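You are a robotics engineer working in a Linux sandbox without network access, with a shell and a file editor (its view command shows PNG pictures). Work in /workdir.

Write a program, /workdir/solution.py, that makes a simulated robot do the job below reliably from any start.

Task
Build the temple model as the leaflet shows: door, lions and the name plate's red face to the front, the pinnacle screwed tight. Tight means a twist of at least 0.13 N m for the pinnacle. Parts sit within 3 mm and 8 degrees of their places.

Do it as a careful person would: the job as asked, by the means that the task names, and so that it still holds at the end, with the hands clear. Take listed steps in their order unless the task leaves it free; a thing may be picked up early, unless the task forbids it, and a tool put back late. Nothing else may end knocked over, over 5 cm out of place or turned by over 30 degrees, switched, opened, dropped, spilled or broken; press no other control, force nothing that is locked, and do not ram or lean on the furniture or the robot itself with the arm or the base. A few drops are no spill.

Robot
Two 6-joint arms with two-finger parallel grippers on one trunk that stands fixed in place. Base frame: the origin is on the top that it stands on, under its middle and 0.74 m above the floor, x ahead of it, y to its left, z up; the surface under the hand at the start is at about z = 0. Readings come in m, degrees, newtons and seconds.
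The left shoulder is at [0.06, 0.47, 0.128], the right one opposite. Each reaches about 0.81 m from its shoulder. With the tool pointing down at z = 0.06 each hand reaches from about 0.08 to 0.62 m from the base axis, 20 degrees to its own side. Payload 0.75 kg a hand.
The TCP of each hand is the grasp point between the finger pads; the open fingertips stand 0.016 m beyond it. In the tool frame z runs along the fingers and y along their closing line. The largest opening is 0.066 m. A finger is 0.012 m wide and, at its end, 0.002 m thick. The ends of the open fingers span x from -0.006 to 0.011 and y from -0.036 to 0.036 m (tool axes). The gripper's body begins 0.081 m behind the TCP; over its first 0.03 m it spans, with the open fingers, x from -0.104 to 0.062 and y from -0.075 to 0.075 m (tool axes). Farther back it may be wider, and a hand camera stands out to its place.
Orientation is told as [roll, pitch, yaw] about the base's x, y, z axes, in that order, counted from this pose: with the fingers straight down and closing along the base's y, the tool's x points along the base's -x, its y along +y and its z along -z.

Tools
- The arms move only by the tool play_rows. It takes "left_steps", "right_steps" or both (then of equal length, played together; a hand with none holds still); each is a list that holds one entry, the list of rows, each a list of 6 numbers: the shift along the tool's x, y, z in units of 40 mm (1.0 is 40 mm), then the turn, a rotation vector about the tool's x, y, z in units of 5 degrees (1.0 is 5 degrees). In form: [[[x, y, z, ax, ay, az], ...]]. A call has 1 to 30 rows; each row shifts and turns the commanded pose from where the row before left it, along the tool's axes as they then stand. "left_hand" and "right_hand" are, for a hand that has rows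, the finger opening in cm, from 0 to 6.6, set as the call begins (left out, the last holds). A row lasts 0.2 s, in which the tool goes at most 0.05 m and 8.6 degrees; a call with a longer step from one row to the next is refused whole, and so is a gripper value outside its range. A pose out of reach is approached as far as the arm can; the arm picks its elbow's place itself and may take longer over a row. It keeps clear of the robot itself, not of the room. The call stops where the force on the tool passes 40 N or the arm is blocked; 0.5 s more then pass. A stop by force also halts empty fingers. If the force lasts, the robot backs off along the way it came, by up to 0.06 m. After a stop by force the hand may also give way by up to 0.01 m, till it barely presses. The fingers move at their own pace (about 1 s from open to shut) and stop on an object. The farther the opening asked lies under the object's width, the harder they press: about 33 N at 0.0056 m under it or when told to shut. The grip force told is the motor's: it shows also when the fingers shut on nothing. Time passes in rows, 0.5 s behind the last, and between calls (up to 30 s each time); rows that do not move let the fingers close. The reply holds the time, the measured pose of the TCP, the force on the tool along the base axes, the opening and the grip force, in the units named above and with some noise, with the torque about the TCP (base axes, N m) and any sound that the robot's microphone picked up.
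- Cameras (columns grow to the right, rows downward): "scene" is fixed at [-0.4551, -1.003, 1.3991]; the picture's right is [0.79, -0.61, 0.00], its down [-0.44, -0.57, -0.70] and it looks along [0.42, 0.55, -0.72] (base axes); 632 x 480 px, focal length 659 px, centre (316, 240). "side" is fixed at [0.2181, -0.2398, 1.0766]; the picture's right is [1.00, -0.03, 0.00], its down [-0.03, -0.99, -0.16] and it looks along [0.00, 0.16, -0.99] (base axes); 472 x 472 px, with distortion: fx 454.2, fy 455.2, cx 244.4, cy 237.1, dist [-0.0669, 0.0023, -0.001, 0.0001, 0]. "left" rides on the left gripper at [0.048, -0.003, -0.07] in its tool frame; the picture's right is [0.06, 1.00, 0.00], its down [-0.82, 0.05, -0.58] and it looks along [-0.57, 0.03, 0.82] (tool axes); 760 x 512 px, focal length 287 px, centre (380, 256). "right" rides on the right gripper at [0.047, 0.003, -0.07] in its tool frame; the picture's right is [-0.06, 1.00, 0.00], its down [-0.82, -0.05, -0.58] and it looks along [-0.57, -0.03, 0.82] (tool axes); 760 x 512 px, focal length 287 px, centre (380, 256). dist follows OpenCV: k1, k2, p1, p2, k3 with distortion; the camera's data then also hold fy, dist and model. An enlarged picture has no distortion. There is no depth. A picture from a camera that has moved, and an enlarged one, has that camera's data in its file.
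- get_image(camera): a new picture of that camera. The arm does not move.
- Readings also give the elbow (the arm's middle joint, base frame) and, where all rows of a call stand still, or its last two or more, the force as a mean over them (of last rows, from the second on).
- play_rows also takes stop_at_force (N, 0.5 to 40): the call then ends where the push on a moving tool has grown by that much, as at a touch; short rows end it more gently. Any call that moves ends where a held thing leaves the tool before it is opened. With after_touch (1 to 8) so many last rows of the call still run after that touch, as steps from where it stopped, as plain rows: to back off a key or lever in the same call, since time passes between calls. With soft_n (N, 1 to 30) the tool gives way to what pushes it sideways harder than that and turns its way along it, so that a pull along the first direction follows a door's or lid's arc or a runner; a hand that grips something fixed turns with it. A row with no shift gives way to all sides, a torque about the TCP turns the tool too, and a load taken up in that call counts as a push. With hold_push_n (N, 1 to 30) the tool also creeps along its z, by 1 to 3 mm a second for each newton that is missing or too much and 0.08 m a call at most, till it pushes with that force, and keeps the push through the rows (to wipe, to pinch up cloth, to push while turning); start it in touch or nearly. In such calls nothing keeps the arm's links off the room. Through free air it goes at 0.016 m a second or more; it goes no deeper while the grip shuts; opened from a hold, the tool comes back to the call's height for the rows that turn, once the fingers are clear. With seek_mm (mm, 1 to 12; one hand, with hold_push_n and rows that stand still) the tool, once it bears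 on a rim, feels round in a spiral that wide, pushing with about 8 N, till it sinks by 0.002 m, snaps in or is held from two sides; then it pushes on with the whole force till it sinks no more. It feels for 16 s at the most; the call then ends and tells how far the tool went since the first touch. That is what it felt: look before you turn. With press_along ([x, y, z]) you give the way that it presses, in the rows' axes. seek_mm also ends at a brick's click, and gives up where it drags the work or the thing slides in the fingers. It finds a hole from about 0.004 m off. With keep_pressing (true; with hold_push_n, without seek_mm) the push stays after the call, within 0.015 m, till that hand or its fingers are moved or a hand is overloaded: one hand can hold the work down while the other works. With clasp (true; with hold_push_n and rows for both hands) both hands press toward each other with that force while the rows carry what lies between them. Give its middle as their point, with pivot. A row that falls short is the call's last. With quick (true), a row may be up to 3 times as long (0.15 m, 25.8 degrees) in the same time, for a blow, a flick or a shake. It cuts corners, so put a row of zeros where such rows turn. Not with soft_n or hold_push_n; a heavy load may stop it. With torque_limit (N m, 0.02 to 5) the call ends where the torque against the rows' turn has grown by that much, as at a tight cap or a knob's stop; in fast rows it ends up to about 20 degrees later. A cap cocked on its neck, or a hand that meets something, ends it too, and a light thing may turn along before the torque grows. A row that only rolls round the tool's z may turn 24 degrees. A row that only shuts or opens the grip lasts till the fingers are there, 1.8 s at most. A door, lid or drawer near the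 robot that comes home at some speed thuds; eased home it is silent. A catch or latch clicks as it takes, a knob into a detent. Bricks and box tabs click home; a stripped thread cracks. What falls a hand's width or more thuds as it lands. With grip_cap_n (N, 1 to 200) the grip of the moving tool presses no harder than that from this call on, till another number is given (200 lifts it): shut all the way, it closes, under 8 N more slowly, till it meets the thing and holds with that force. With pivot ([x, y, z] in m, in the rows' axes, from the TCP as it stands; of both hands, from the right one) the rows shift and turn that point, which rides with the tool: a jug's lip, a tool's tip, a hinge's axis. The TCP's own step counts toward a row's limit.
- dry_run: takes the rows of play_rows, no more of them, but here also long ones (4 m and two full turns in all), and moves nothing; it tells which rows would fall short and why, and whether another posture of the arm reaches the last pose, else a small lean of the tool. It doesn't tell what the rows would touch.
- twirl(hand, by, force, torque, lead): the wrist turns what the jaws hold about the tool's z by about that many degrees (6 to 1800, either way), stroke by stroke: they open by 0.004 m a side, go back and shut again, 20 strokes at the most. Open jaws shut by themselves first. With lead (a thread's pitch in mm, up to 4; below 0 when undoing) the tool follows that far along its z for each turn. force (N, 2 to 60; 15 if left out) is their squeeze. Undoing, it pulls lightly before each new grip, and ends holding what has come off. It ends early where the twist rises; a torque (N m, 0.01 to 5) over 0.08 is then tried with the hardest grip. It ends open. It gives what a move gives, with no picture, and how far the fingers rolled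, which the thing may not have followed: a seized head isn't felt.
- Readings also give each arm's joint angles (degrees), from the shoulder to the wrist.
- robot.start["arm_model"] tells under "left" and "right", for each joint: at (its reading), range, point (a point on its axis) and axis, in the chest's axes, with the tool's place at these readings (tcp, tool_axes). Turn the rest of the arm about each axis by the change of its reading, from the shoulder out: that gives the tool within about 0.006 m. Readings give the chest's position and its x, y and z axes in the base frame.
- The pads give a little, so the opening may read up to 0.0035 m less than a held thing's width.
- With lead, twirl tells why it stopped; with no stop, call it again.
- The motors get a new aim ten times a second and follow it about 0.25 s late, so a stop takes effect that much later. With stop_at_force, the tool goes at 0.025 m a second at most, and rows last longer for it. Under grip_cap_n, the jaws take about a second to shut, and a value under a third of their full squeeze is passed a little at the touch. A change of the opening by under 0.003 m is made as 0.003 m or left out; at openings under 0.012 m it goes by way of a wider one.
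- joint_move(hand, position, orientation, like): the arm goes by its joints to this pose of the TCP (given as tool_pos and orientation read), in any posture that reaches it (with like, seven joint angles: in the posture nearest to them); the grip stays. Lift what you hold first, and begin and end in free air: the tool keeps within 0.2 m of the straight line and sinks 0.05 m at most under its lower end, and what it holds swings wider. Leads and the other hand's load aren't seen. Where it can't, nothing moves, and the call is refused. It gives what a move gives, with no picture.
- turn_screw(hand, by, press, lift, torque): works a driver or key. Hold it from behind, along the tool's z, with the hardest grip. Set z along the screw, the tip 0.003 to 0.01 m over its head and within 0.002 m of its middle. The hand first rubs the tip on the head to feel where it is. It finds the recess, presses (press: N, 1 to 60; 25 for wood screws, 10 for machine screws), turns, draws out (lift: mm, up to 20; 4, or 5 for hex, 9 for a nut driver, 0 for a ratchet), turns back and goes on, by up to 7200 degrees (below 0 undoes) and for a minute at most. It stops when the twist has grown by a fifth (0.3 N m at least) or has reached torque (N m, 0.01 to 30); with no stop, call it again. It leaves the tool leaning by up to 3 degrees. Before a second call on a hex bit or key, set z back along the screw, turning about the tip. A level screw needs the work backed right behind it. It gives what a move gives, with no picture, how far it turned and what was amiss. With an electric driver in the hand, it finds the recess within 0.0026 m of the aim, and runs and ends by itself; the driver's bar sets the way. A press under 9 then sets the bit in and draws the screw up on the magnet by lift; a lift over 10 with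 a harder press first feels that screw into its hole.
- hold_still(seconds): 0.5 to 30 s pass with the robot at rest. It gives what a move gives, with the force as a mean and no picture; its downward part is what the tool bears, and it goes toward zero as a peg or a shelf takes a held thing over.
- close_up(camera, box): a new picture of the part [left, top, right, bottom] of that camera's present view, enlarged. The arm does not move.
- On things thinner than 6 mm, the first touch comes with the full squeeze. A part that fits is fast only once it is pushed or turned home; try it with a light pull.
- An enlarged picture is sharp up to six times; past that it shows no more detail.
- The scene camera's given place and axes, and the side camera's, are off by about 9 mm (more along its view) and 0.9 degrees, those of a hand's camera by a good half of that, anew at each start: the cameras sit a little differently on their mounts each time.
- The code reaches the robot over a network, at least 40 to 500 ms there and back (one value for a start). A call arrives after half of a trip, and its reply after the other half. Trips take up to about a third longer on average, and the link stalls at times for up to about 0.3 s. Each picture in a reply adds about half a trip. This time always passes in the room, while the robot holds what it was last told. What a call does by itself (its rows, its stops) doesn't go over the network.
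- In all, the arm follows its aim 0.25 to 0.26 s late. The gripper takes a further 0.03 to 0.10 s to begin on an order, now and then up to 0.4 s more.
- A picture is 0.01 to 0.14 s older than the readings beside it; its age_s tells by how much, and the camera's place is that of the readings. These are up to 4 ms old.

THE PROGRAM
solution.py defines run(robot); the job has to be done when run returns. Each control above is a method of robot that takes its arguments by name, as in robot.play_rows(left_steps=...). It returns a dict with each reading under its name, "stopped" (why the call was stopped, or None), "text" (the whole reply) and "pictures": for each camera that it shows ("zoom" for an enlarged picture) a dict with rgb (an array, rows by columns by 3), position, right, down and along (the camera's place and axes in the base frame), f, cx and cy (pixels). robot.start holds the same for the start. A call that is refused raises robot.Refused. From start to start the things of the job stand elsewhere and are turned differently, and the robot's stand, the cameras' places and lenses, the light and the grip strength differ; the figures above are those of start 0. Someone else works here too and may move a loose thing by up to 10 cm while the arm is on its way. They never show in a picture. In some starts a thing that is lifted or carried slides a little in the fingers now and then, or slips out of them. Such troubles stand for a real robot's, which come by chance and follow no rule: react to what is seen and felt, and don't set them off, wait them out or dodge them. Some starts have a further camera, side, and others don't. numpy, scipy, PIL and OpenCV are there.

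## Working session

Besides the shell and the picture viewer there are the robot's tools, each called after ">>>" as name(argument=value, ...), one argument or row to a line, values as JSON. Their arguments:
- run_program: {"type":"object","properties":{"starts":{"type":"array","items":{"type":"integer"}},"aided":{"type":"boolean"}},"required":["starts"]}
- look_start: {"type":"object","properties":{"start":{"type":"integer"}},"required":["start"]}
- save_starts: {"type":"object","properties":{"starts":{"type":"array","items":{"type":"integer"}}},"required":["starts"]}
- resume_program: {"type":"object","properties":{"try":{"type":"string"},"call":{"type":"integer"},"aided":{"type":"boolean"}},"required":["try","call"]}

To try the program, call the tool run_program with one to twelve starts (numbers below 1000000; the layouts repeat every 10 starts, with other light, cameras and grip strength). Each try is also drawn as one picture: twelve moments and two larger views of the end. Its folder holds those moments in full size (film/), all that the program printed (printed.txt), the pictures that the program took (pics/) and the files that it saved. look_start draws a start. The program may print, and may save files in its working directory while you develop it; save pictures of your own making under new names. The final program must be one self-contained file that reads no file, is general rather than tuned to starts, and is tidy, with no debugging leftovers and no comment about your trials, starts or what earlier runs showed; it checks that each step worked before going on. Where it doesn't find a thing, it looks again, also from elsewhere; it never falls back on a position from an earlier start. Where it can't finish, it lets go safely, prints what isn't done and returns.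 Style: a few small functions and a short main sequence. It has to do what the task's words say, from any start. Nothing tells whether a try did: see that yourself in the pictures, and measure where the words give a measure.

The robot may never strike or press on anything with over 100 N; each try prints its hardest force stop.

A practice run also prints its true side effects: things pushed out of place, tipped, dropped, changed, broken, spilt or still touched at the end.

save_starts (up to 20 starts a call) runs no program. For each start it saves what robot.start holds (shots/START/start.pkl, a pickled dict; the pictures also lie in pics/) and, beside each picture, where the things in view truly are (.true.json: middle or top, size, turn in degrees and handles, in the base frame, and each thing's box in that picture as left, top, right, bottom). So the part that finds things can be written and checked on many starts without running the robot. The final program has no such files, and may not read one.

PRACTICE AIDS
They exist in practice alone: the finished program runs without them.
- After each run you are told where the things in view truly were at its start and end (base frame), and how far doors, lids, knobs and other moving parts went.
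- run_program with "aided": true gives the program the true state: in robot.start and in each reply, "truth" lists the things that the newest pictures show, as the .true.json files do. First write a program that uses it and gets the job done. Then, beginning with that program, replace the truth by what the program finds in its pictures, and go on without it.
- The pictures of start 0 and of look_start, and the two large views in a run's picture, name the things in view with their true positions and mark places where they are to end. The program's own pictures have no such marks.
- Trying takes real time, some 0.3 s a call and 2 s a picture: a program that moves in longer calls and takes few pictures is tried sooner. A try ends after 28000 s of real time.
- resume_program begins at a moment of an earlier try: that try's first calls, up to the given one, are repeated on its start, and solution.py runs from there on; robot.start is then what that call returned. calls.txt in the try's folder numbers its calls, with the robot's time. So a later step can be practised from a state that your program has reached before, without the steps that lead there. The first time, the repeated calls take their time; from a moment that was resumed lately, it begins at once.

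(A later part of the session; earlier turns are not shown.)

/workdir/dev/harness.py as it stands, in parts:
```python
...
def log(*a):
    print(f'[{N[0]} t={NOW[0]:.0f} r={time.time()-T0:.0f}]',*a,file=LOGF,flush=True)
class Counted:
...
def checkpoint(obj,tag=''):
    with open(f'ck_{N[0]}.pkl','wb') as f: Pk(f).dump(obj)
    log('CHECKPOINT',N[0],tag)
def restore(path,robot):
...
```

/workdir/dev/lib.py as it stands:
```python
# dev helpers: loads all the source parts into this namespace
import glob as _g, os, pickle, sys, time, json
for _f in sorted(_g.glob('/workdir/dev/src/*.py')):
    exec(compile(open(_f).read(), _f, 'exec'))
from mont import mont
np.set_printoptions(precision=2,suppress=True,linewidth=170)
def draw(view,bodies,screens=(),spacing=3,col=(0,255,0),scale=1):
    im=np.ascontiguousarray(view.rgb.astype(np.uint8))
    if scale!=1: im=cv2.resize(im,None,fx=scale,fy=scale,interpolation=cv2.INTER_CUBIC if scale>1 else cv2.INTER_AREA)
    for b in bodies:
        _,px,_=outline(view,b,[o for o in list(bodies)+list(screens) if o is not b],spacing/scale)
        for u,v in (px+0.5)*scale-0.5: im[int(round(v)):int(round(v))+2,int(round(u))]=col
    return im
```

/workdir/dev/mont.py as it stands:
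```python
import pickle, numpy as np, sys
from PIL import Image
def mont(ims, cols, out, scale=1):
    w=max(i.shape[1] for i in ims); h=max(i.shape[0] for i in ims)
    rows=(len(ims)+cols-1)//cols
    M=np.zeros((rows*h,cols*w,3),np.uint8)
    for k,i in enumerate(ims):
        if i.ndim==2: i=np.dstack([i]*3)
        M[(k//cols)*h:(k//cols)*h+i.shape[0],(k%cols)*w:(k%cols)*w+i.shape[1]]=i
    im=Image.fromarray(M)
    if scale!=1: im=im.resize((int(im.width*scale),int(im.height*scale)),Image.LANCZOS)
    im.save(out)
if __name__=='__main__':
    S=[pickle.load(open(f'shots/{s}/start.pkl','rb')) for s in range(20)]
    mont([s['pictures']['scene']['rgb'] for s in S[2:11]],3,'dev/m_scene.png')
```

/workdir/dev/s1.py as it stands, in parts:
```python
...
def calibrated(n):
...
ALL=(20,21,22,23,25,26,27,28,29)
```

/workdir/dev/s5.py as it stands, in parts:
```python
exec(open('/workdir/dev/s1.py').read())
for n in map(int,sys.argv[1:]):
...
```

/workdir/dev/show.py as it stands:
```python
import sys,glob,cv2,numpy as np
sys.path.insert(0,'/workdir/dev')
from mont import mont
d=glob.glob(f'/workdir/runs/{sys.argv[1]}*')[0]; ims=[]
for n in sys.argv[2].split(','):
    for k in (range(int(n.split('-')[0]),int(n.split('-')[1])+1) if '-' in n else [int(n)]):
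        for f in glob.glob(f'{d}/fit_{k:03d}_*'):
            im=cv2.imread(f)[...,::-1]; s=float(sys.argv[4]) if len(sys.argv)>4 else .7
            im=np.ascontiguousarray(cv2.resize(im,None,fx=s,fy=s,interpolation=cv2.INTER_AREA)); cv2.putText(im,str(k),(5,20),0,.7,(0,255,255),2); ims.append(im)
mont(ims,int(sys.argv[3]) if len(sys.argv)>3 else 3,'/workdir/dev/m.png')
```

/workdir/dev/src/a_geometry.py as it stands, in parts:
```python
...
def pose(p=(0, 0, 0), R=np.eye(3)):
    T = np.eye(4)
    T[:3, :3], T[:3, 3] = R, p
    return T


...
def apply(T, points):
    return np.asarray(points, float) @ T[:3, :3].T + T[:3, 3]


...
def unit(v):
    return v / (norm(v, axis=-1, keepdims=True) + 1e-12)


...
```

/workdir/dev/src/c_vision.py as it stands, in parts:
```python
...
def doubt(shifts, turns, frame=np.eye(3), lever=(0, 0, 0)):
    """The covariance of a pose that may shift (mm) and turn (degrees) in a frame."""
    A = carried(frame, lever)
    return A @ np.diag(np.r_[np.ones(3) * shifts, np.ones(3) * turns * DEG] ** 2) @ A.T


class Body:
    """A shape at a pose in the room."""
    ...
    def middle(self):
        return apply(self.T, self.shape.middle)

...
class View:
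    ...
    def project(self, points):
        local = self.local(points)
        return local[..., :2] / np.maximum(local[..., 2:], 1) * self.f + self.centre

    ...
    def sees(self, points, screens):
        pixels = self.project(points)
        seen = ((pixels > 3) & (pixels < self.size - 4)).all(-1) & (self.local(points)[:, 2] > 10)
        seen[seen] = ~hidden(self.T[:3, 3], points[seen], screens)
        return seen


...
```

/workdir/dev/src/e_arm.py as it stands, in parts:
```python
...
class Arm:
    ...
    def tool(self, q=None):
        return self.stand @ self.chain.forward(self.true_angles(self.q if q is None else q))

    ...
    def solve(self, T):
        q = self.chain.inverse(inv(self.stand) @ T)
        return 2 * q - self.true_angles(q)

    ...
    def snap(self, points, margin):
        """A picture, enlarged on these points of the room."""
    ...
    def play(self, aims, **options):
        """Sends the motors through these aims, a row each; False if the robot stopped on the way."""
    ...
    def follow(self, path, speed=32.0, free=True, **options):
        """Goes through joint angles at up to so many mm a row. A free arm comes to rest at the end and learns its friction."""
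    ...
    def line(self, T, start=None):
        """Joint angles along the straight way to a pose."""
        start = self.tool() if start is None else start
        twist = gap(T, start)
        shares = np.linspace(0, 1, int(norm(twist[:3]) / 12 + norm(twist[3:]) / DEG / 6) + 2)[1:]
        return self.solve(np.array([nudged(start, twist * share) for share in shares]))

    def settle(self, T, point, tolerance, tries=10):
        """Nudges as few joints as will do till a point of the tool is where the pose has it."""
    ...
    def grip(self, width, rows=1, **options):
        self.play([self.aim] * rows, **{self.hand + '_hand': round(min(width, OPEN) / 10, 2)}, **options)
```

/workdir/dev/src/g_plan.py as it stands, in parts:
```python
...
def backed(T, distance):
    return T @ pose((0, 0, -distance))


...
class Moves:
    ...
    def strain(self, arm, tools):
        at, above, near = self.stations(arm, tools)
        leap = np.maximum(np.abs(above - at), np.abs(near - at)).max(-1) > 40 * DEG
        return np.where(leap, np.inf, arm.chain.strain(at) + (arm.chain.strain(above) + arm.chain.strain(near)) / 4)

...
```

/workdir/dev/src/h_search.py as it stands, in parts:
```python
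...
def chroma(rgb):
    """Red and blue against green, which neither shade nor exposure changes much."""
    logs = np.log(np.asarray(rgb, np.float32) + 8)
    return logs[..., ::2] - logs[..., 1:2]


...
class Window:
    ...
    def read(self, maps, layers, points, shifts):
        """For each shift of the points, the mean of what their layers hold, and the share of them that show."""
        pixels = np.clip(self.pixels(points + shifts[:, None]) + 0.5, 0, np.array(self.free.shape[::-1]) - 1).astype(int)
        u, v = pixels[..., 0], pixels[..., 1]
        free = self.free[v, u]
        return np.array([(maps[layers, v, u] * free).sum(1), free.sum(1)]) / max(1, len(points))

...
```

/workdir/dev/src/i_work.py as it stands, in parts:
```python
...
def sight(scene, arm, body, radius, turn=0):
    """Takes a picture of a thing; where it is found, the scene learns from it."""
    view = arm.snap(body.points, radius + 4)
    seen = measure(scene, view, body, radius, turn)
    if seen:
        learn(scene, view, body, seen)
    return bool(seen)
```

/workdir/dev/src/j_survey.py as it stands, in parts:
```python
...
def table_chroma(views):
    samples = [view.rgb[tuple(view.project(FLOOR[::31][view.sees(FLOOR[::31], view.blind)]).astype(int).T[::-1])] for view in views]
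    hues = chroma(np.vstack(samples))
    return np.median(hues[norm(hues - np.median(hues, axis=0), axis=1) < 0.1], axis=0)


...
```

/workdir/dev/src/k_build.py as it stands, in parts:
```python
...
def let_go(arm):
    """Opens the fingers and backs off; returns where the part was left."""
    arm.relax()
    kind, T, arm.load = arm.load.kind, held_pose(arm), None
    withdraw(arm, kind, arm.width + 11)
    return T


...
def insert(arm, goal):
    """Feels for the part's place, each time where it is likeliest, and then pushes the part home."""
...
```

```bash
cd /workdir; cat runs/016_start0/log.txt | cut -c1-900
```

```text
[571 t=862 r=1]   grip 66 -> 65.8 0.0
[571 t=862 r=1] PLAN pinnacle [ 264. -383.    0.] ('right', 'lean', 10, array([314., -49., 226.]), True)
[572 t=867 r=4]   go right 1 [ 251. -383.  101.]
[573 t=867 r=5]   fit 1 measure pinnacle right m=0.02 s=0.06 [ 0.38 -0.    0.14 -0.01 -0.02  0.01]
[573 t=867 r=5]   measure pinnacle None
[573 t=867 r=5] the pinnacle is not where it was
[574 t=871 r=7]   go right 1 [ 242. -310.  251.]
[577 t=875 r=10]   go right 1 [ 168. -495.  287.]
[581 t=884 r=15]   go right 2 [ 128. -221.  202.]
[584 t=889 r=18]   go right 1 [ 212. -190.  275.]
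[586 t=889 r=19]  find pinnacle 1.09 (array([ 180., -354.,    0.]), -11, 0)
[586 t=889 r=19] PLAN pinnacle [ 180. -354.    0.] ('right', 'lean', 17, array([314., -49., 226.]), True)
[587 t=896 r=22]   go right 1 [ 199. -334.   97.]
[588 t=896 r=22]   fit 2 measure pinnacle right m=0.74 s=0.82 [ 0.16 -0.17  0.25  0.26 -0.38  0.02]
[588 t=896 r=22]   measure pinnacle [ 0.16 -0.17  0.25  0.26 -0.38  0.02]
[590 t=899 r=24]   settle True 1 [-1.23  1.09  0.07  0.45  0.25 -0.26]
[592 t=902 r=25]   grip 0 -> 21.3 33.1
[593 t=902 r=26]   fit 3 look_at_load pinnacle right m=0.73 [ 0.7  -0.79  0.02 -0.01 -0.03 -0.05]
[596 t=912 r=33]   go right 2 [315. -51. 276.]
[597 t=912 r=34]   fit 4 look_at_load pinnacle right m=0.79 [-0.03  0.31  0.25  0.66  0.1   0.  ]
[597 t=912 r=34] load [[-0.48 -0.83  0.28 -1.94]
 [-0.86  0.5   0.   -0.  ]
 [-0.14 -0.24 -0.96 18.49]
 [ 0.    0.    0.    1.  ]]
[598 t=912 r=34]   fit 5 measure small_roof right m=0.74 s=0.67 [ 0.58 -0.27 -0.09 -0.23 -0.07  0.3 ]
[598 t=912 r=34]   measure small_roof [ 0.58 -0.27 -0.09 -0.23 -0.07  0.3 ]
[602 t=917 r=38]   settle True 3 [ 0.04  0.24  0.37  0.15 -0.11 -0.08]
[603 t=919 r=40]  enter [ 0.54  0.55 -4.1  -0.34  0.23  0.07] F [-0.2, 0.2, 4.2]
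[604 t=919 r=40] TRUTH [{'name': 'pinnacle', 'centre': [0.316, -0.048, 0.253], 'size': [0.024, 0.024, 0.04], 'yaw': 108.0, 'tilt': 1, 'foot_top_z': [0.233, 0.273]}]
[605 t=920 r=43] down [-0.1  -0.12  4.54  0.29 -0.21 -0.12]
[606 t=920 r=44] TRUTH [{'name': 'pinnacle', 'centre': [0.315, -0.049, 0.252], 'size': [0.024, 0.024, 0.04], 'yaw': 108.0, 'tilt': 0, 'foot_top_z': [0.232, 0.272]}]
[607 t=921 r=45] relax [-0.1  -0.22  4.63  0.29 -0.21 -0.12]
[607 t=921 r=45] CHECKPOINT 607 on stud
[608 t=974 r=98] STOPPED twirl the arm has no room for the strokes
[608 t=974 r=98] TEXT t: 973.6
left_tool_pos: [0.2986, 0.5331, 0.2615]
left_orientation: [-2.1, -0.7, -2.8]
left_wrist_force: [-1.1, 0.7, 0.2]
left_torque: [0.02, 0.0, 0.01]
left_width: 0.0655
left_grasp_force: 0.1
left_joint angles: [-16.6, -20.9, 0.0, 104.8, 2.2, 96.2, -19.2]
left_elbow: [0.0109, 0.4551, 0.43]
right_tool_pos: [0.3189, -0.0503, 0.2483]
right_orientation: [-6.1, 14.9, -120.4]
right_wrist_force: [-0.6, -1.2, -0.8]
right_torque: [-0.1, -0.04, 0.05]
right_width: 0.0227
right_grasp_force: 15.0
right_joint angles: [55.4, 17.4, 0.0, 64.3, 7.2, 83.9, 175.1]
right_elbow: [0.143, -0.3497, 0.3971]
chest position: [0.0001, -0.0001, 0.1279]
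chest axes: [[1.0, 0.0, 0.0], [0.0, 1.0, 0.0], [0.0, 0.0, 1.0]]
fingers rolled: 147.0
strokes: 5
stopped: the arm has no room for the strokes
[608 t=974 r=98] twirl [  0.95   1.09   3.54   0.66   9.17 -31.95] [ 55.46  17.35  64.29   7.19  83.98 175.21]
[609 t=974 r=99] TRUTH [{'name': 'pinnacle', 'centre': [0.316, -0.051, 0.252], 'size': [0.024, 0.024, 0.04], 'yaw': -34.0, 'tilt': 2, 'foot_top_z': [0.232, 0.272]}]
[610 t=1007 r=113] STOPPED twirl the force on the tool changed by as much as was asked; the commanded pose is now the measured one
[610 t=1007 r=113] TEXT t: 1006.8
left_tool_pos: [0.2986, 0.5331, 0.2615]
left_orientation: [-2.1, -0.7, -2.8]
left_wrist_force: [-0.3, 0.0, 0.3]
left_torque: [0.01, 0.01, -0.02]
left_width: 0.0655
left_grasp_force: 0.0
left_joint angles: [-16.6, -20.9, 0.0, 104.8, 2.2, 96.2, -19.2]
left_elbow: [0.0109, 0.4551, 0.43]
right_tool_pos: [0.3193, -0.0623, 0.2839]
right_orientation: [-1.9, 15.8, -101.2]
right_wrist_force: [-4.9, -5.3, -7.0]
right_torque: [0.23, -0.19, -0.08]
right_width: 0.0655
right_grasp_force: 0.1
right_joint angles: [54.1, 17.3, 0.0, 57.3, 8.3, 91.6, 156.3]
right_elbow: [0.1461, -0.352, 0.3971]
chest position: [0.0001, -0.0001, 0.1279]
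chest axes: [[1.0, 0.0, 0.0], [0.0, 1.0, 0.0], [0.0, 0.0, 1.0]]
stopped: the force on the tool changed by as much as was asked; the commanded pose is now the measured one
fingers rolled: 0.0
strokes: 0
[610 t=1007 r=113] twirl [  1.41 -11.31  39.19   0.51   4.66 -13.65] [ 54.16  17.37  57.28   8.26  91.69 156.33]
[611 t=1007 r=114] TRUTH [{'name': 'pinnacle', 'centre': [0.315, -0.05, 0.252], 'size': [0.024, 0.024, 0.04], 'yaw': -35.0, 'tilt': 0, 'foot_top_z': [0.232, 0.272]}]
[612 t=1012 r=116] STOPPED twirl the jaws are shut, and hold nothing
[612 t=1012 r=116] TEXT t: 1012.0
left_tool_pos: [0.2986, 0.5331, 0.2615]
left_orientation: [-2.1, -0.7, -2.8]
left_wrist_force: [0.0, 0.4, -0.1]
left_mean force: [-0.08, 0.04, -0.06]
left_torque: [-0.02, -0.02, -0.03]
left_width: 0.0655
left_grasp_force: 0.0
left_joint angles: [-16.6, -20.9, 0.0, 104.8, 2.2, 96.2, -19.2]
left_elbow: [0.0109, 0.4551, 0.43]
right_tool_pos: [0.3192, -0.0623, 0.2847]
right_orientation: [-2.0, 15.9, -101.4]
right_wrist_force: [-0.7, -0.2, -2.2]
right_mean force: [0.1, -0.05, -0.98]
right_torque: [0.03, 0.07, 0.02]
right_width: 0.0
right_grasp_force: 25.7
right_joint angles: [54.1, 17.3, 0.0, 57.2, 8.3, 91.6, 156.4]
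right_elbow: [0.1461, -0.352, 0.3971]
chest position: [0.0001, -0.0001, 0.1279]
chest axes: [[1.0, 0.0, 0.0], [0.0, 1.0, 0.0], [0.0, 0.0, 1.0]]
fingers rolled: 0.0
strokes: 0
stopped: the jaws are shut, and hold nothing
[612 t=1012 r=116] twirl [  1.3  -11.28  40.01   0.61   4.75 -13.82] [ 54.13  17.33  57.19   8.35  91.74 156.51]
[613 t=1012 r=116] TRUTH [{'name': 'pinnacle', 'centre': [0.315, -0.05, 0.252], 'size': [0.024, 0.024, 0.04], 'yaw': -35.0, 'tilt': 0, 'foot_top_z': [0.232, 0.272]}]
```

```bash
cd /workdir; cat > solution.py <<'EOF'
import sys
sys.path.insert(0,'/workdir/dev')
exec(open('/workdir/dev/lib.py').read()); exec(open('/workdir/dev/harness.py').read())
def tr(robot,arm,body):
    v=arm.snap(body.points,25); PIC[0]+=1; cv2.imwrite(f'fit_{PIC[0]:03d}_x.jpg',v.rgb[...,::-1])
    log('TRUTH',[(t['name'][:5],t['centre'],t['yaw'],t['tilt']) for t in robot.truth if t['name'] in('pinnacle','temple base','small roof')])
def run(robot):
    robot=Counted(robot)
    try:
        scene=restore('/workdir/runs/016_start0/ck_607.pkl',robot); arm=scene.arms[1]; ch=arm.chain
        log(ch.upper,ch.fore,ch.tool,ch.limits/DEG)
        body=scene.add(PINNACLE,let_go(arm),doubt(2,2)); sight(scene,arm,body,5); log('pin',gap(body.T,scene.goal)/U6)
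        P=apply(body.T,(0,0,8)); d=P-ch.shoulder; head=np.arctan2(d[1],d[0])
        def at(lean,dz=0):
            R=rot(UP*head)@DOWN@rot([0,lean*DEG,0]); return pose(P+UP*dz-R@(0,0,11),R)
        for l in(-10,-5,0,5,10): q=arm.solve(at(l)); log(l,q/DEG,ch.strain(q))
        L=-17 if arm.solve(at(-10))[2]>arm.solve(at(10))[2] else 17
        arm.grip(45)
        go(scene,arm,arm.solve(backed(at(L),60))); sight(scene,arm,body,5); P=apply(body.T,(0,0,8))
        arm.follow(arm.line(at(L)),10); arm.follow(arm.line(at(0)),10); arm.settle(at(0),np.array([0,0,11.]),FINE)
        scene.P,scene.head,scene.L=P,head,L; checkpoint(scene,'ready')
        E=np.eye(6)[5]
        def roll(to,wait,**o):
            a=arm.aim; n=int(abs(to-a[5]/DEG)/8)+1
            return arm.play([a]*wait+[a+E*(to*DEG-a[5])*k/n for k in range(1,n+1)],**o)
        def say(t): r=arm.reply; log(t,'q6',round(arm.q[5]/DEG,2),'aim',round(arm.aim[5]/DEG,2),'T',r['right_torque'],'F',r['right_wrist_force'],r['right_width'],r['right_grasp_force'],gap(arm.tool()@pose((0,0,11)),pose(P))[:3])
        for k in range(16):
            roll(-75,3,right_hand=3.2); say('back')
            ok=roll(75,5,right_hand=0,torque_limit=0.1,grip_cap_n=15); say('turn'); tr(robot,arm,body)
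            if not ok: log(arm.reply['text']); break
        checkpoint(scene,'stopped')
    except Exception:
        import traceback; log(traceback.format_exc())
EOF
```

```text
(no output)
```

>>> resume_program(
  try="016_start0",
  call=607,
  aided=true,
)

```text
start 0: the program ran to its end; ended at 1065 s after 46 calls; force stops 0; side effects: tm spire is still touched; picture: runs/017_start0/film.png
truly, at the start (base frame, m): stair middle [0.176, 0.106, 0.025], turned -74.0 degrees; guardian lion middle [0.292, 0.137, 0.025], turned -24.0 degrees; guardian lion middle [0.174, 0.184, 0.025], turned -53.0 degrees; little stupa middle [0.524, 0.204, 0.025], turned -70.0 degrees; little stupa middle [0.075, 0.014, 0.025], turned 23.0 degrees; name plate middle [0.468, 0.092, 0.02], turned -97.0 degrees; ground storey middle [0.381, 0.11, 0.041], turned -17.0 degrees; large roof middle [0.182, -0.268, 0.015], turned -105.0 degrees; middle storey middle [0.304, 0.198, 0.03], turned -52.0 degrees; middle roof middle [0.403, -0.248, 0.013], turned -85.0 degrees; top storey middle [0.109, -0.064, 0.032], turned 96.0 degrees; small roof middle [0.365, -0.427, 0.013], turned 147.0 degrees; lotus ring middle [0.442, -0.16, 0.004], turned 136.0 degrees; pinnacle middle [0.264, -0.385, 0.02], turned -120.0 degrees; temple base middle [0.278, -0.05, 0.033], turned -90.0 degrees; slotted block middle [0.468, 0.092, 0.007], turned -97.0 degrees
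truly, at the end (base frame, m): stair middle [0.249, -0.051, 0.037], turned -90.0 degrees; guardian lion middle [0.215, -0.012, 0.037], turned -90.0 degrees; guardian lion middle [0.214, -0.09, 0.037], turned -90.0 degrees; little stupa middle [0.214, -0.133, 0.037], turned 1.0 degrees; little stupa middle [0.214, 0.032, 0.037], turned 90.0 degrees; name plate middle [0.178, -0.05, 0.024], turned 90.0 degrees; large roof middle [0.315, -0.051, 0.111], turned 177.0 degrees; middle roof middle [0.315, -0.051, 0.16], turned 174.0 degrees; small roof middle [0.316, -0.044, 0.21], turned -95.0 degrees; lotus ring middle [0.316, -0.04, 0.226], turned 131.0 degrees; pinnacle middle [0.317, -0.035, 0.25], turned 101.0 degrees; temple base middle [0.279, -0.05, 0.033], turned -90.0 degrees; slotted block middle [0.47, 0.091, 0.007], turned -97.0 degrees; leaflet middle [0.589, -0.181, 0.133], turned -86.0 degrees; timber offcut middle [0.61, 0.53, 0.018], turned -55.0 degrees
```

```bash
cd /workdir; cat runs/017_start0/log.txt | grep -v "^left_\|^chest" | cut -c1-260
```

```text
[607 t=0 r=34] 305.90261522255736 300.0498958506735 199.72546157162836 [[-175.  175.]
 [-104.   70.]
 [   2.  178.]
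 [-175.  175.]
 [-105.  126.]
 [-175.  175.]]
[609 t=923 r=36]   grip 32.3 -> 32.5 0.1
[611 t=925 r=38]   fit 1 measure pinnacle right m=0.77 s=0.66 [ 0.15  0.06 -0.2  -0.15  0.01 -0.02]
[611 t=925 r=38]   measure pinnacle [ 0.15 -1.14 -0.2  -0.15  0.01 -0.02]
[611 t=925 r=38] pin [-0.16 -1.22  4.45  0.18 -0.18 -0.14]
[611 t=925 r=38] -10 [59.63 20.89 57.47 -2.43 91.44 -2.43] 0.0
[611 t=925 r=38] -5 [59.63 26.03 48.77 -2.44 99.98 -2.44] 0.0
[611 t=925 r=38] 0 [ 59.63  32.32  37.96  -2.45 109.5   -2.45] 0.726361754376763
[611 t=925 r=38] 5 [ 59.63  42.98  18.48  -2.47 123.31  -2.48] inf
[611 t=925 r=38] 10 [ 59.64  47.44  11.66  -2.5  130.65  -2.5 ] inf
[612 t=926 r=38]   grip 45 -> 45.5 0.0
[613 t=932 r=41]   go right 1 [305. -67. 308.]
[614 t=932 r=42]   fit 2 measure pinnacle right m=0.82 s=0.84 [-0.37  0.18  0.26 -0.41  0.24  0.01]
[614 t=932 r=42]   measure pinnacle [-0.37 -1.02  0.26 -0.41  0.24  0.01]
[620 t=942 r=46]   settle True 4 [ 0.26  0.02  0.48 -0.14  0.06 -0.01]
[620 t=942 r=46] CHECKPOINT 620 ready
[621 t=945 r=47] back q6 -74.89 aim -75.0 T [-0.18, 0.22, 0.0] F [8.5, 15.1, 8.1] 0.0325 0.1 [ 0.18  0.28 -0.4 ]
[622 t=951 r=57] turn q6 74.24 aim 75.0 T [-0.3, 0.1, 0.0] F [5.1, 9.1, 5.3] 0.0217 12.8 [-0.74  0.39 -0.69]
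[623 t=951 r=58] TRUTH [('small', [0.316, -0.049, 0.208], -96.0, 0), ('pinna', [0.315, -0.05, 0.252], -41.0, 0), ('templ', [0.279, -0.05, 0.033], -90.0, 0)]
[624 t=956 r=61] back q6 -75.1 aim -75.0 T [0.26, -0.09, 0.03] F [-1.3, -2.3, -5.5] 0.0318 0.0 [-0.61  0.09 -4.07]
[625 t=962 r=70] turn q6 74.51 aim 75.0 T [0.08, -0.24, 0.01] F [-4.7, -8.5, -8.3] 0.0217 15.9 [-0.88 -0.58 -2.3 ]
[626 t=962 r=71] TRUTH [('small', [0.316, -0.051, 0.209], -96.0, 2), ('pinna', [0.318, -0.052, 0.253], -178.0, 2), ('templ', [0.279, -0.05, 0.033], -90.0, 0)]
[627 t=968 r=73] back q6 -74.92 aim -75.0 T [-0.25, 0.16, -0.03] F [8.7, 14.7, 8.2] 0.0315 0.1 [-0.57  0.1  -1.48]
[628 t=974 r=82] turn q6 74.16 aim 75.0 T [-0.3, 0.07, 0.01] F [4.4, 8.0, 3.7] 0.0227 11.9 [-0.45 -0.53 -0.59]
[629 t=974 r=83] TRUTH [('small', [0.315, -0.051, 0.209], -97.0, 0), ('pinna', [0.315, -0.051, 0.252], 36.0, 0), ('templ', [0.279, -0.05, 0.033], -90.0, 0)]
[630 t=979 r=85] back q6 -75.06 aim -75.0 T [-0.16, 0.22, -0.01] F [8.8, 13.3, 8.0] 0.0318 0.1 [ 0.34 -0.88 -0.88]
[631 t=985 r=94] turn q6 74.26 aim 75.0 T [-0.42, 0.1, 0.0] F [9.4, 15.5, 11.8] 0.0227 15.7 [-1.25 -0.42 -1.1 ]
[632 t=985 r=95] TRUTH [('small', [0.315, -0.051, 0.207], -98.0, 0), ('pinna', [0.315, -0.05, 0.25], -112.0, 0), ('templ', [0.279, -0.05, 0.033], -90.0, 0)]
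[633 t=990 r=98] back q6 -75.06 aim -75.0 T [-0.05, 0.17, 0.03] F [-0.7, -1.9, -2.4] 0.0318 0.1 [-0.87 -0.81  0.62]
[634 t=996 r=108] turn q6 74.23 aim 75.0 T [0.01, -0.14, -0.02] F [0.1, 1.0, 0.0] 0.0217 12.3 [-0.33 -0.82  0.5 ]
[635 t=996 r=108] TRUTH [('small', [0.315, -0.051, 0.208], -98.0, 1), ('pinna', [0.315, -0.051, 0.25], 98.0, 1), ('templ', [0.279, -0.05, 0.033], -90.0, 0)]
[636 t=1001 r=112] back q6 -75.06 aim -75.0 T [0.23, -0.1, 0.0] F [-3.4, -5.8, -4.5] 0.0318 0.0 [ 0.39 -0.68  0.89]
[637 t=1008 r=123] turn q6 74.31 aim 75.0 T [0.18, -0.21, -0.01] F [-8.7, -15.4, -4.3] 0.0217 16.1 [-1.34 -1.09  1.5 ]
[638 t=1008 r=124] TRUTH [('small', [0.315, -0.052, 0.208], -99.0, 1), ('pinna', [0.315, -0.052, 0.25], -44.0, 1), ('templ', [0.279, -0.05, 0.033], -90.0, 0)]
[639 t=1013 r=127] back q6 -74.88 aim -75.0 T [0.03, -0.01, 0.01] F [-1.0, -1.3, -0.9] 0.0318 0.0 [-0.45 -0.55  0.82]
[640 t=1019 r=139] turn q6 74.57 aim 75.0 T [0.1, -0.16, -0.02] F [-3.6, -5.0, 0.3] 0.0217 13.5 [-1.42 -0.18  1.41]
[641 t=1019 r=140] TRUTH [('small', [0.315, -0.051, 0.208], -99.0, 0), ('pinna', [0.315, -0.051, 0.249], 178.0, 0), ('templ', [0.279, -0.05, 0.033], -90.0, 0)]
[642 t=1025 r=143] back q6 -75.01 aim -75.0 T [0.24, -0.11, 0.01] F [0.3, 1.2, -1.1] 0.0315 0.1 [-0.25 -0.77  0.31]
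[643 t=1030 r=153] turn q6 74.23 aim 75.0 T [0.26, -0.27, 0.01] F [-9.6, -16.3, -6.8] 0.0227 16.0 [-0.86 -1.6   0.81]
[644 t=1030 r=153] TRUTH [('small', [0.315, -0.052, 0.208], -99.0, 1), ('pinna', [0.315, -0.052, 0.249], 29.0, 1), ('templ', [0.279, -0.05, 0.033], -90.0, 0)]
[645 t=1036 r=156] back q6 -74.83 aim -75.0 T [0.12, -0.1, -0.03] F [-1.3, -2.9, -3.3] 0.0325 0.1 [-0.23 -1.07  1.81]
[646 t=1043 r=168] turn q6 74.27 aim 75.0 T [0.0, -0.15, 0.01] F [-6.5, -11.2, -1.9] 0.0217 16.1 [-1.05 -1.07  2.02]
[647 t=1043 r=168] TRUTH [('small', [0.315, -0.051, 0.208], -100.0, 1), ('pinna', [0.315, -0.052, 0.249], -122.0, 1), ('templ', [0.279, -0.05, 0.033], -90.0, 0)]
[648 t=1048 r=171] back q6 -75.12 aim -75.0 T [0.26, -0.08, 0.02] F [-8.5, -11.6, -9.6] 0.0315 0.1 [-0.35 -1.07  1.01]
[649 t=1054 r=182] turn q6 73.69 aim 75.0 T [-0.3, 0.1, 0.09] F [2.6, 4.9, 3.1] 0.0217 12.7 [-0.93 -0.69  1.4 ]
[650 t=1054 r=183] TRUTH [('small', [0.316, -0.051, 0.208], -102.0, 1), ('pinna', [0.316, -0.051, 0.248], 96.0, 1), ('templ', [0.279, -0.05, 0.033], -90.0, 0)]
[651 t=1060 r=185] back q6 -75.0 aim -75.0 T [-0.13, 0.05, 0.0] F [3.5, 5.7, 3.8] 0.0315 0.1 [-0.23 -0.79  0.5 ]
[652 t=1065 r=194] STOPPED play_rows stopped in row 12 (right hand): the held thing left the tool; the commanded pose is now the measured one
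[652 t=1065 r=194] turn q6 -21.31 aim -21.31 T [0.09, 0.07, 0.02] F [-1.7, -3.8, -1.6] 0.0 26.0 [ 0.28 -1.7   2.4 ]
[653 t=1065 r=194] TRUTH [('small', [0.316, -0.044, 0.21], -95.0, 12), ('pinna', [0.317, -0.035, 0.25], 101.0, 12), ('templ', [0.279, -0.05, 0.033], -90.0, 0)]
[653 t=1065 r=194] t: 1064.7
right_tool_pos: [0.317, -0.05, 0.2531]
right_orientation: [-2.5, 0.3, 80.0]
right_wrist_force: [-1.7, -3.8, -1.6]
right_torque: [0.09, 0.07, 0.02]
right_width: 0.0
right_grasp_force: 26.0
right_joint angles: [59.5, 31.5, 0.0, 39.0, -2.6, 108.9, -21.3]
right_elbow: [0.165, -0.2909, 0.3531]
right joints allow a turn about the tool's z of: [190.0, -150.0]
stopped in row 12 (right hand): the held thing left the tool; the commanded pose is now the measured one
[653 t=1065 r=194] CHECKPOINT 653 stopped
```

```bash
cd /workdir/dev; python3 show.py 017_start0 2,3,5,11,12,13 3
```

```text
(no output)
```

View /workdir/dev/m.png

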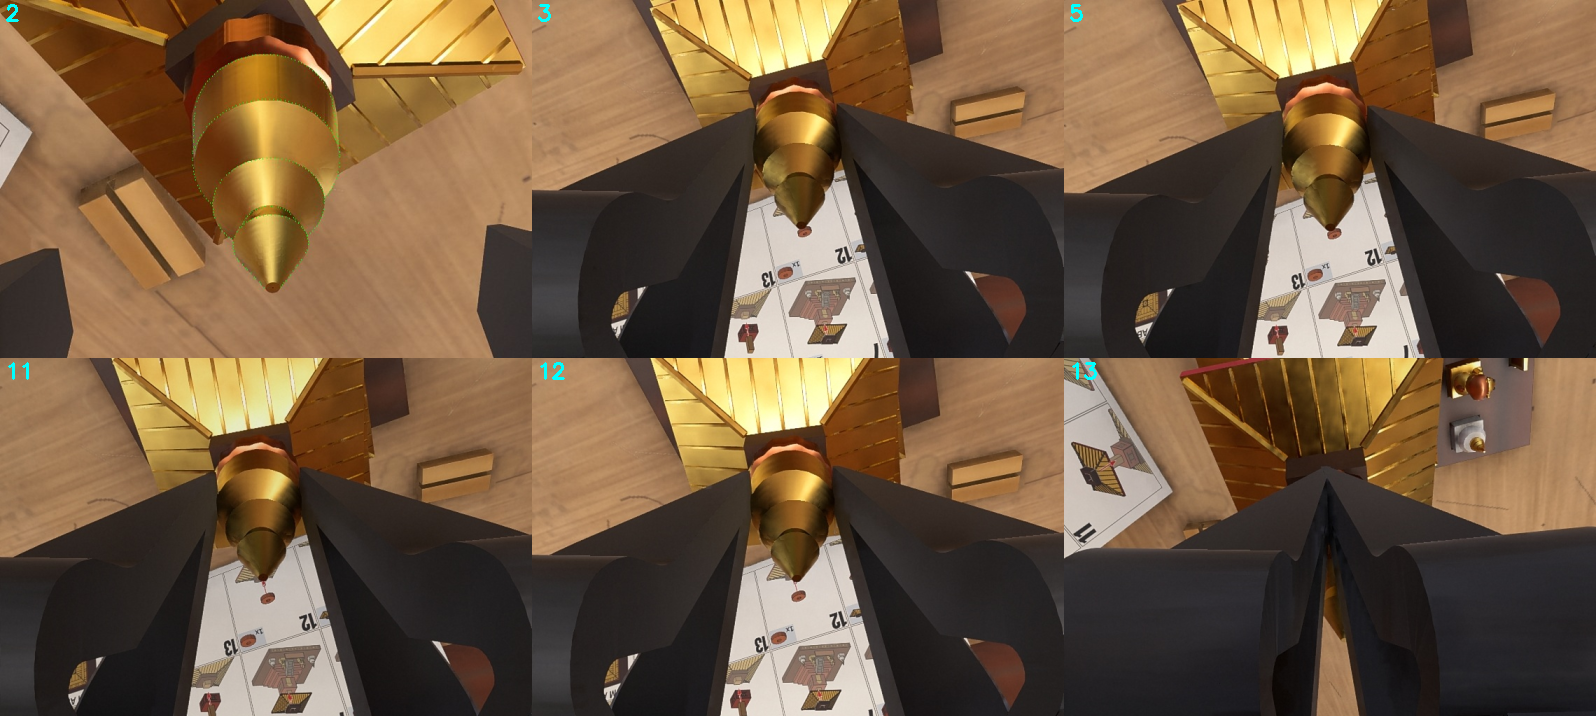

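```bash
cd /workdir; cat > solution.py <<'EOF'
import sys
sys.path.insert(0,'/workdir/dev')
exec(open('/workdir/dev/lib.py').read()); exec(open('/workdir/dev/harness.py').read())
def tr(robot,arm,body):
    v=arm.snap(body.points,25); PIC[0]+=1; cv2.imwrite(f'fit_{PIC[0]:03d}_x.jpg',v.rgb[...,::-1])
    log('TRUTH',[(t['name'][:5],t['centre'],t['yaw'],t['tilt']) for t in robot.truth if t['name'] in('pinnacle','temple base','small roof')])
def run(robot):
    robot=Counted(robot)
    try:
        scene=restore('/workdir/runs/017_start0/ck_620.pkl',robot); arm=scene.arms[1]; ch=arm.chain; N[0]=651
        body=scene.things[-1]; arm.aim[5]=-75*DEG; arm.read(robot.start); E=np.eye(6)[5]
        P=scene.P-UP*5+(0,-0.5,0); T=arm.tool(); T=pose(P-T[:3,:3]@(0,0,11),T[:3,:3])
        arm.settle(T,np.array([0,0,11.]),FINE*(1,1,.5,1,1,1))
        def roll(to,wait,step=8,**o):
            a=arm.aim; n=int(abs(to-a[5]/DEG)/step)+1
            return arm.play([a]*wait+[a+E*(to*DEG-a[5])*k/n for k in range(1,n+1)],**o)
        def say(t): r=arm.reply; log(t,'q6',round(arm.q[5]/DEG,2),'aim',round(arm.aim[5]/DEG,2),'T',r['right_torque'],'F',r['right_wrist_force'],r['right_width'],r['right_grasp_force'],gap(arm.tool()@pose((0,0,11)),pose(P))[:3])
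        arm.grip(0,grip_cap_n=200); say('grip'); tr(robot,arm,body)
        for k in range(14):
            ok=roll(-75+6*(k+1),0); say('turn')
            if k%2: tr(robot,arm,body)
            if not ok or abs(arm.reply['right_torque'][2])>0.3: break
        tr(robot,arm,body); arm.grip(35); say('open'); tr(robot,arm,body)
    except Exception:
        import traceback; log(traceback.format_exc())
EOF
```

```text
(no output)
```

>>> resume_program(
  try="017_start0",
  call=651,
  aided=true,
)

```text
start 0: the program ran to its end; ended at 1077 s after 23 calls; force stops 0; side effects: none; picture: runs/018_start0/film.png
truly, at the start (base frame, m): stair middle [0.176, 0.106, 0.025], turned -74.0 degrees; guardian lion middle [0.292, 0.137, 0.025], turned -24.0 degrees; guardian lion middle [0.174, 0.184, 0.025], turned -53.0 degrees; little stupa middle [0.524, 0.204, 0.025], turned -70.0 degrees; little stupa middle [0.075, 0.014, 0.025], turned 23.0 degrees; name plate middle [0.468, 0.092, 0.02], turned -97.0 degrees; ground storey middle [0.381, 0.11, 0.041], turned -17.0 degrees; large roof middle [0.182, -0.268, 0.015], turned -105.0 degrees; middle storey middle [0.304, 0.198, 0.03], turned -52.0 degrees; middle roof middle [0.403, -0.248, 0.013], turned -85.0 degrees; top storey middle [0.109, -0.064, 0.032], turned 96.0 degrees; small roof middle [0.365, -0.427, 0.013], turned 147.0 degrees; lotus ring middle [0.442, -0.16, 0.004], turned 136.0 degrees; pinnacle middle [0.264, -0.385, 0.02], turned -120.0 degrees; temple base middle [0.278, -0.05, 0.033], turned -90.0 degrees; slotted block middle [0.468, 0.092, 0.007], turned -97.0 degrees
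truly, at the end (base frame, m): stair middle [0.249, -0.051, 0.037], turned -90.0 degrees; guardian lion middle [0.215, -0.012, 0.037], turned -90.0 degrees; guardian lion middle [0.214, -0.09, 0.037], turned -90.0 degrees; little stupa middle [0.214, -0.133, 0.037], turned 1.0 degrees; little stupa middle [0.214, 0.032, 0.037], turned 90.0 degrees; name plate middle [0.178, -0.05, 0.024], turned 90.0 degrees; large roof middle [0.315, -0.051, 0.111], turned 177.0 degrees; middle roof middle [0.315, -0.051, 0.16], turned 174.0 degrees; small roof middle [0.315, -0.051, 0.207], turned -96.0 degrees; lotus ring middle [0.315, -0.05, 0.224], turned 129.0 degrees; pinnacle middle [0.315, -0.05, 0.248], turned 82.0 degrees; temple base middle [0.279, -0.05, 0.033], turned -90.0 degrees; slotted block middle [0.47, 0.091, 0.007], turned -97.0 degrees; leaflet middle [0.589, -0.181, 0.133], turned -86.0 degrees; timber offcut middle [0.61, 0.53, 0.018], turned -55.0 degrees
```

```bash
cd /workdir; cat runs/018_start0/log.txt | grep -v "^left_\|^chest" | cut -c1-260
```

```text
[659 t=1069 r=155]   settle True 8 [ 0.02 -0.02 -0.03  0.12 -0.3  -0.05]
[660 t=1070 r=156]   grip 0 -> 21.3 32.8
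[660 t=1070 r=156] grip q6 -75.02 aim -74.82 T [0.28, -0.08, 0.04] F [-4.5, -7.9, -0.8] 0.0213 32.8 [ 0.28 -0.49 -0.19]
[661 t=1070 r=159] TRUTH [('small', [0.315, -0.05, 0.208], -90.0, 1), ('pinna', [0.315, -0.05, 0.248], 108.0, 0), ('templ', [0.279, -0.05, 0.033], -90.0, 0)]
[662 t=1071 r=160] turn q6 -69.52 aim -69.0 T [0.21, -0.24, 0.02] F [-6.4, -9.2, -1.6] 0.0213 33.1 [ 0.07 -0.6  -0.08]
[663 t=1072 r=162] turn q6 -64.24 aim -63.0 T [-0.26, 0.1, 0.07] F [6.9, 11.6, 7.7] 0.0213 32.6 [ 0.47 -0.37 -0.37]
[664 t=1072 r=162] TRUTH [('small', [0.315, -0.05, 0.208], -101.0, 0), ('pinna', [0.315, -0.049, 0.248], 97.0, 0), ('templ', [0.279, -0.05, 0.033], -90.0, 0)]
[665 t=1073 r=164] turn q6 -58.65 aim -57.0 T [0.25, -0.28, 0.19] F [-1.6, -1.9, 0.0] 0.0213 33.6 [ 0.26 -0.68 -0.27]
[666 t=1074 r=165] turn q6 -52.63 aim -51.0 T [-0.37, 0.14, 0.18] F [8.3, 14.0, 9.1] 0.0213 33.0 [ 0.27 -0.37 -0.37]
[667 t=1074 r=166] TRUTH [('small', [0.315, -0.05, 0.208], -104.0, 1), ('pinna', [0.315, -0.049, 0.248], 87.0, 1), ('templ', [0.279, -0.05, 0.033], -90.0, 0)]
[668 t=1074 r=168] turn q6 -47.01 aim -45.0 T [0.24, -0.19, 0.25] F [-0.3, -2.4, 0.2] 0.0213 32.6 [-0.04 -0.59 -0.27]
[669 t=1075 r=170] turn q6 -41.08 aim -39.0 T [-0.3, 0.13, 0.3] F [11.5, 17.1, 11.3] 0.0213 33.3 [-0.13 -0.55 -0.47]
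[670 t=1075 r=171] TRUTH [('small', [0.315, -0.05, 0.207], -105.0, 0), ('pinna', [0.315, -0.05, 0.248], 78.0, 0), ('templ', [0.279, -0.05, 0.033], -90.0, 0)]
[671 t=1076 r=172] turn q6 -35.4 aim -33.0 T [-0.3, 0.06, 0.31] F [1.7, 0.0, -0.9] 0.0213 33.4 [-0.45 -1.29 -0.18]
[672 t=1076 r=173] TRUTH [('small', [0.315, -0.051, 0.208], -106.0, 0), ('pinna', [0.315, -0.051, 0.248], 73.0, 0), ('templ', [0.279, -0.05, 0.033], -90.0, 0)]
[673 t=1077 r=174]   grip 35 -> 35.3 0.0
[673 t=1077 r=174] open q6 -33.49 aim -33.0 T [0.23, -0.22, -0.04] F [-7.1, -11.5, -8.2] 0.0353 0.0 [-0.85 -1.47  1.74]
[674 t=1077 r=175] TRUTH [('small', [0.315, -0.051, 0.207], -96.0, 0), ('pinna', [0.315, -0.05, 0.248], 82.0, 0), ('templ', [0.279, -0.05, 0.033], -90.0, 0)]
```

```bash
cd /workdir/dev; export OMP_NUM_THREADS=1 OPENBLAS_NUM_THREADS=1; cat > p1.py <<'EOF'
exec(open('/workdir/dev/s1.py').read())
ims=[]
for n in ALL:
    st,arms,V,B=calibrated(n)
    for a in arms: a.table=table_chroma(V['survey',a.hand])
    pl=[b for b in B if b.kind is PLATE]
    if not pl: continue
    b=pl[0]; out=[]
    for v in sum(V.values(),[]):
        if not v.sees(b.middle[None],v.blind+[o for o in B if o.kind not in(PLATE,BLOCK)])[0]: continue
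        sl=unit(v.T[:3,3]-b.middle)@-b.T[:3,0]
        if abs(sl)<.2: continue
        s=Body(b.shape,b.T); m=fit([v],s,[o for o in B if o is not b],doubt(2,1))
        y,z=np.meshgrid(np.arange(-45,45,.4),np.arange(35,-2,-.4))
        P=apply(s.T,np.c_[np.full(y.size,-1.4*np.sign(sl)),y.ravel()*-np.sign(sl),z.ravel()])
        im=cv2.remap(v.rgb,v.project(P).reshape(*y.shape,2).astype(np.float32),None,cv2.INTER_LINEAR)
        c=np.median(chroma(im[25:55,25:-25]).reshape(-1,2),0)-v.arm.table
        im=np.ascontiguousarray(np.vstack([im,np.zeros((18,im.shape[1],3),np.uint8)])); cv2.putText(im,f'{n} {sl:.2f} m{m:.2f} {c[0]:.2f} {c[1]:.2f}',(2,106),0,.45,(255,255,255),1); out.append(im)
    ims+=out[:6]
mont(ims,7,'/workdir/dev/m.png')
EOF
python3 p1.py
```

```text
(no output)
```

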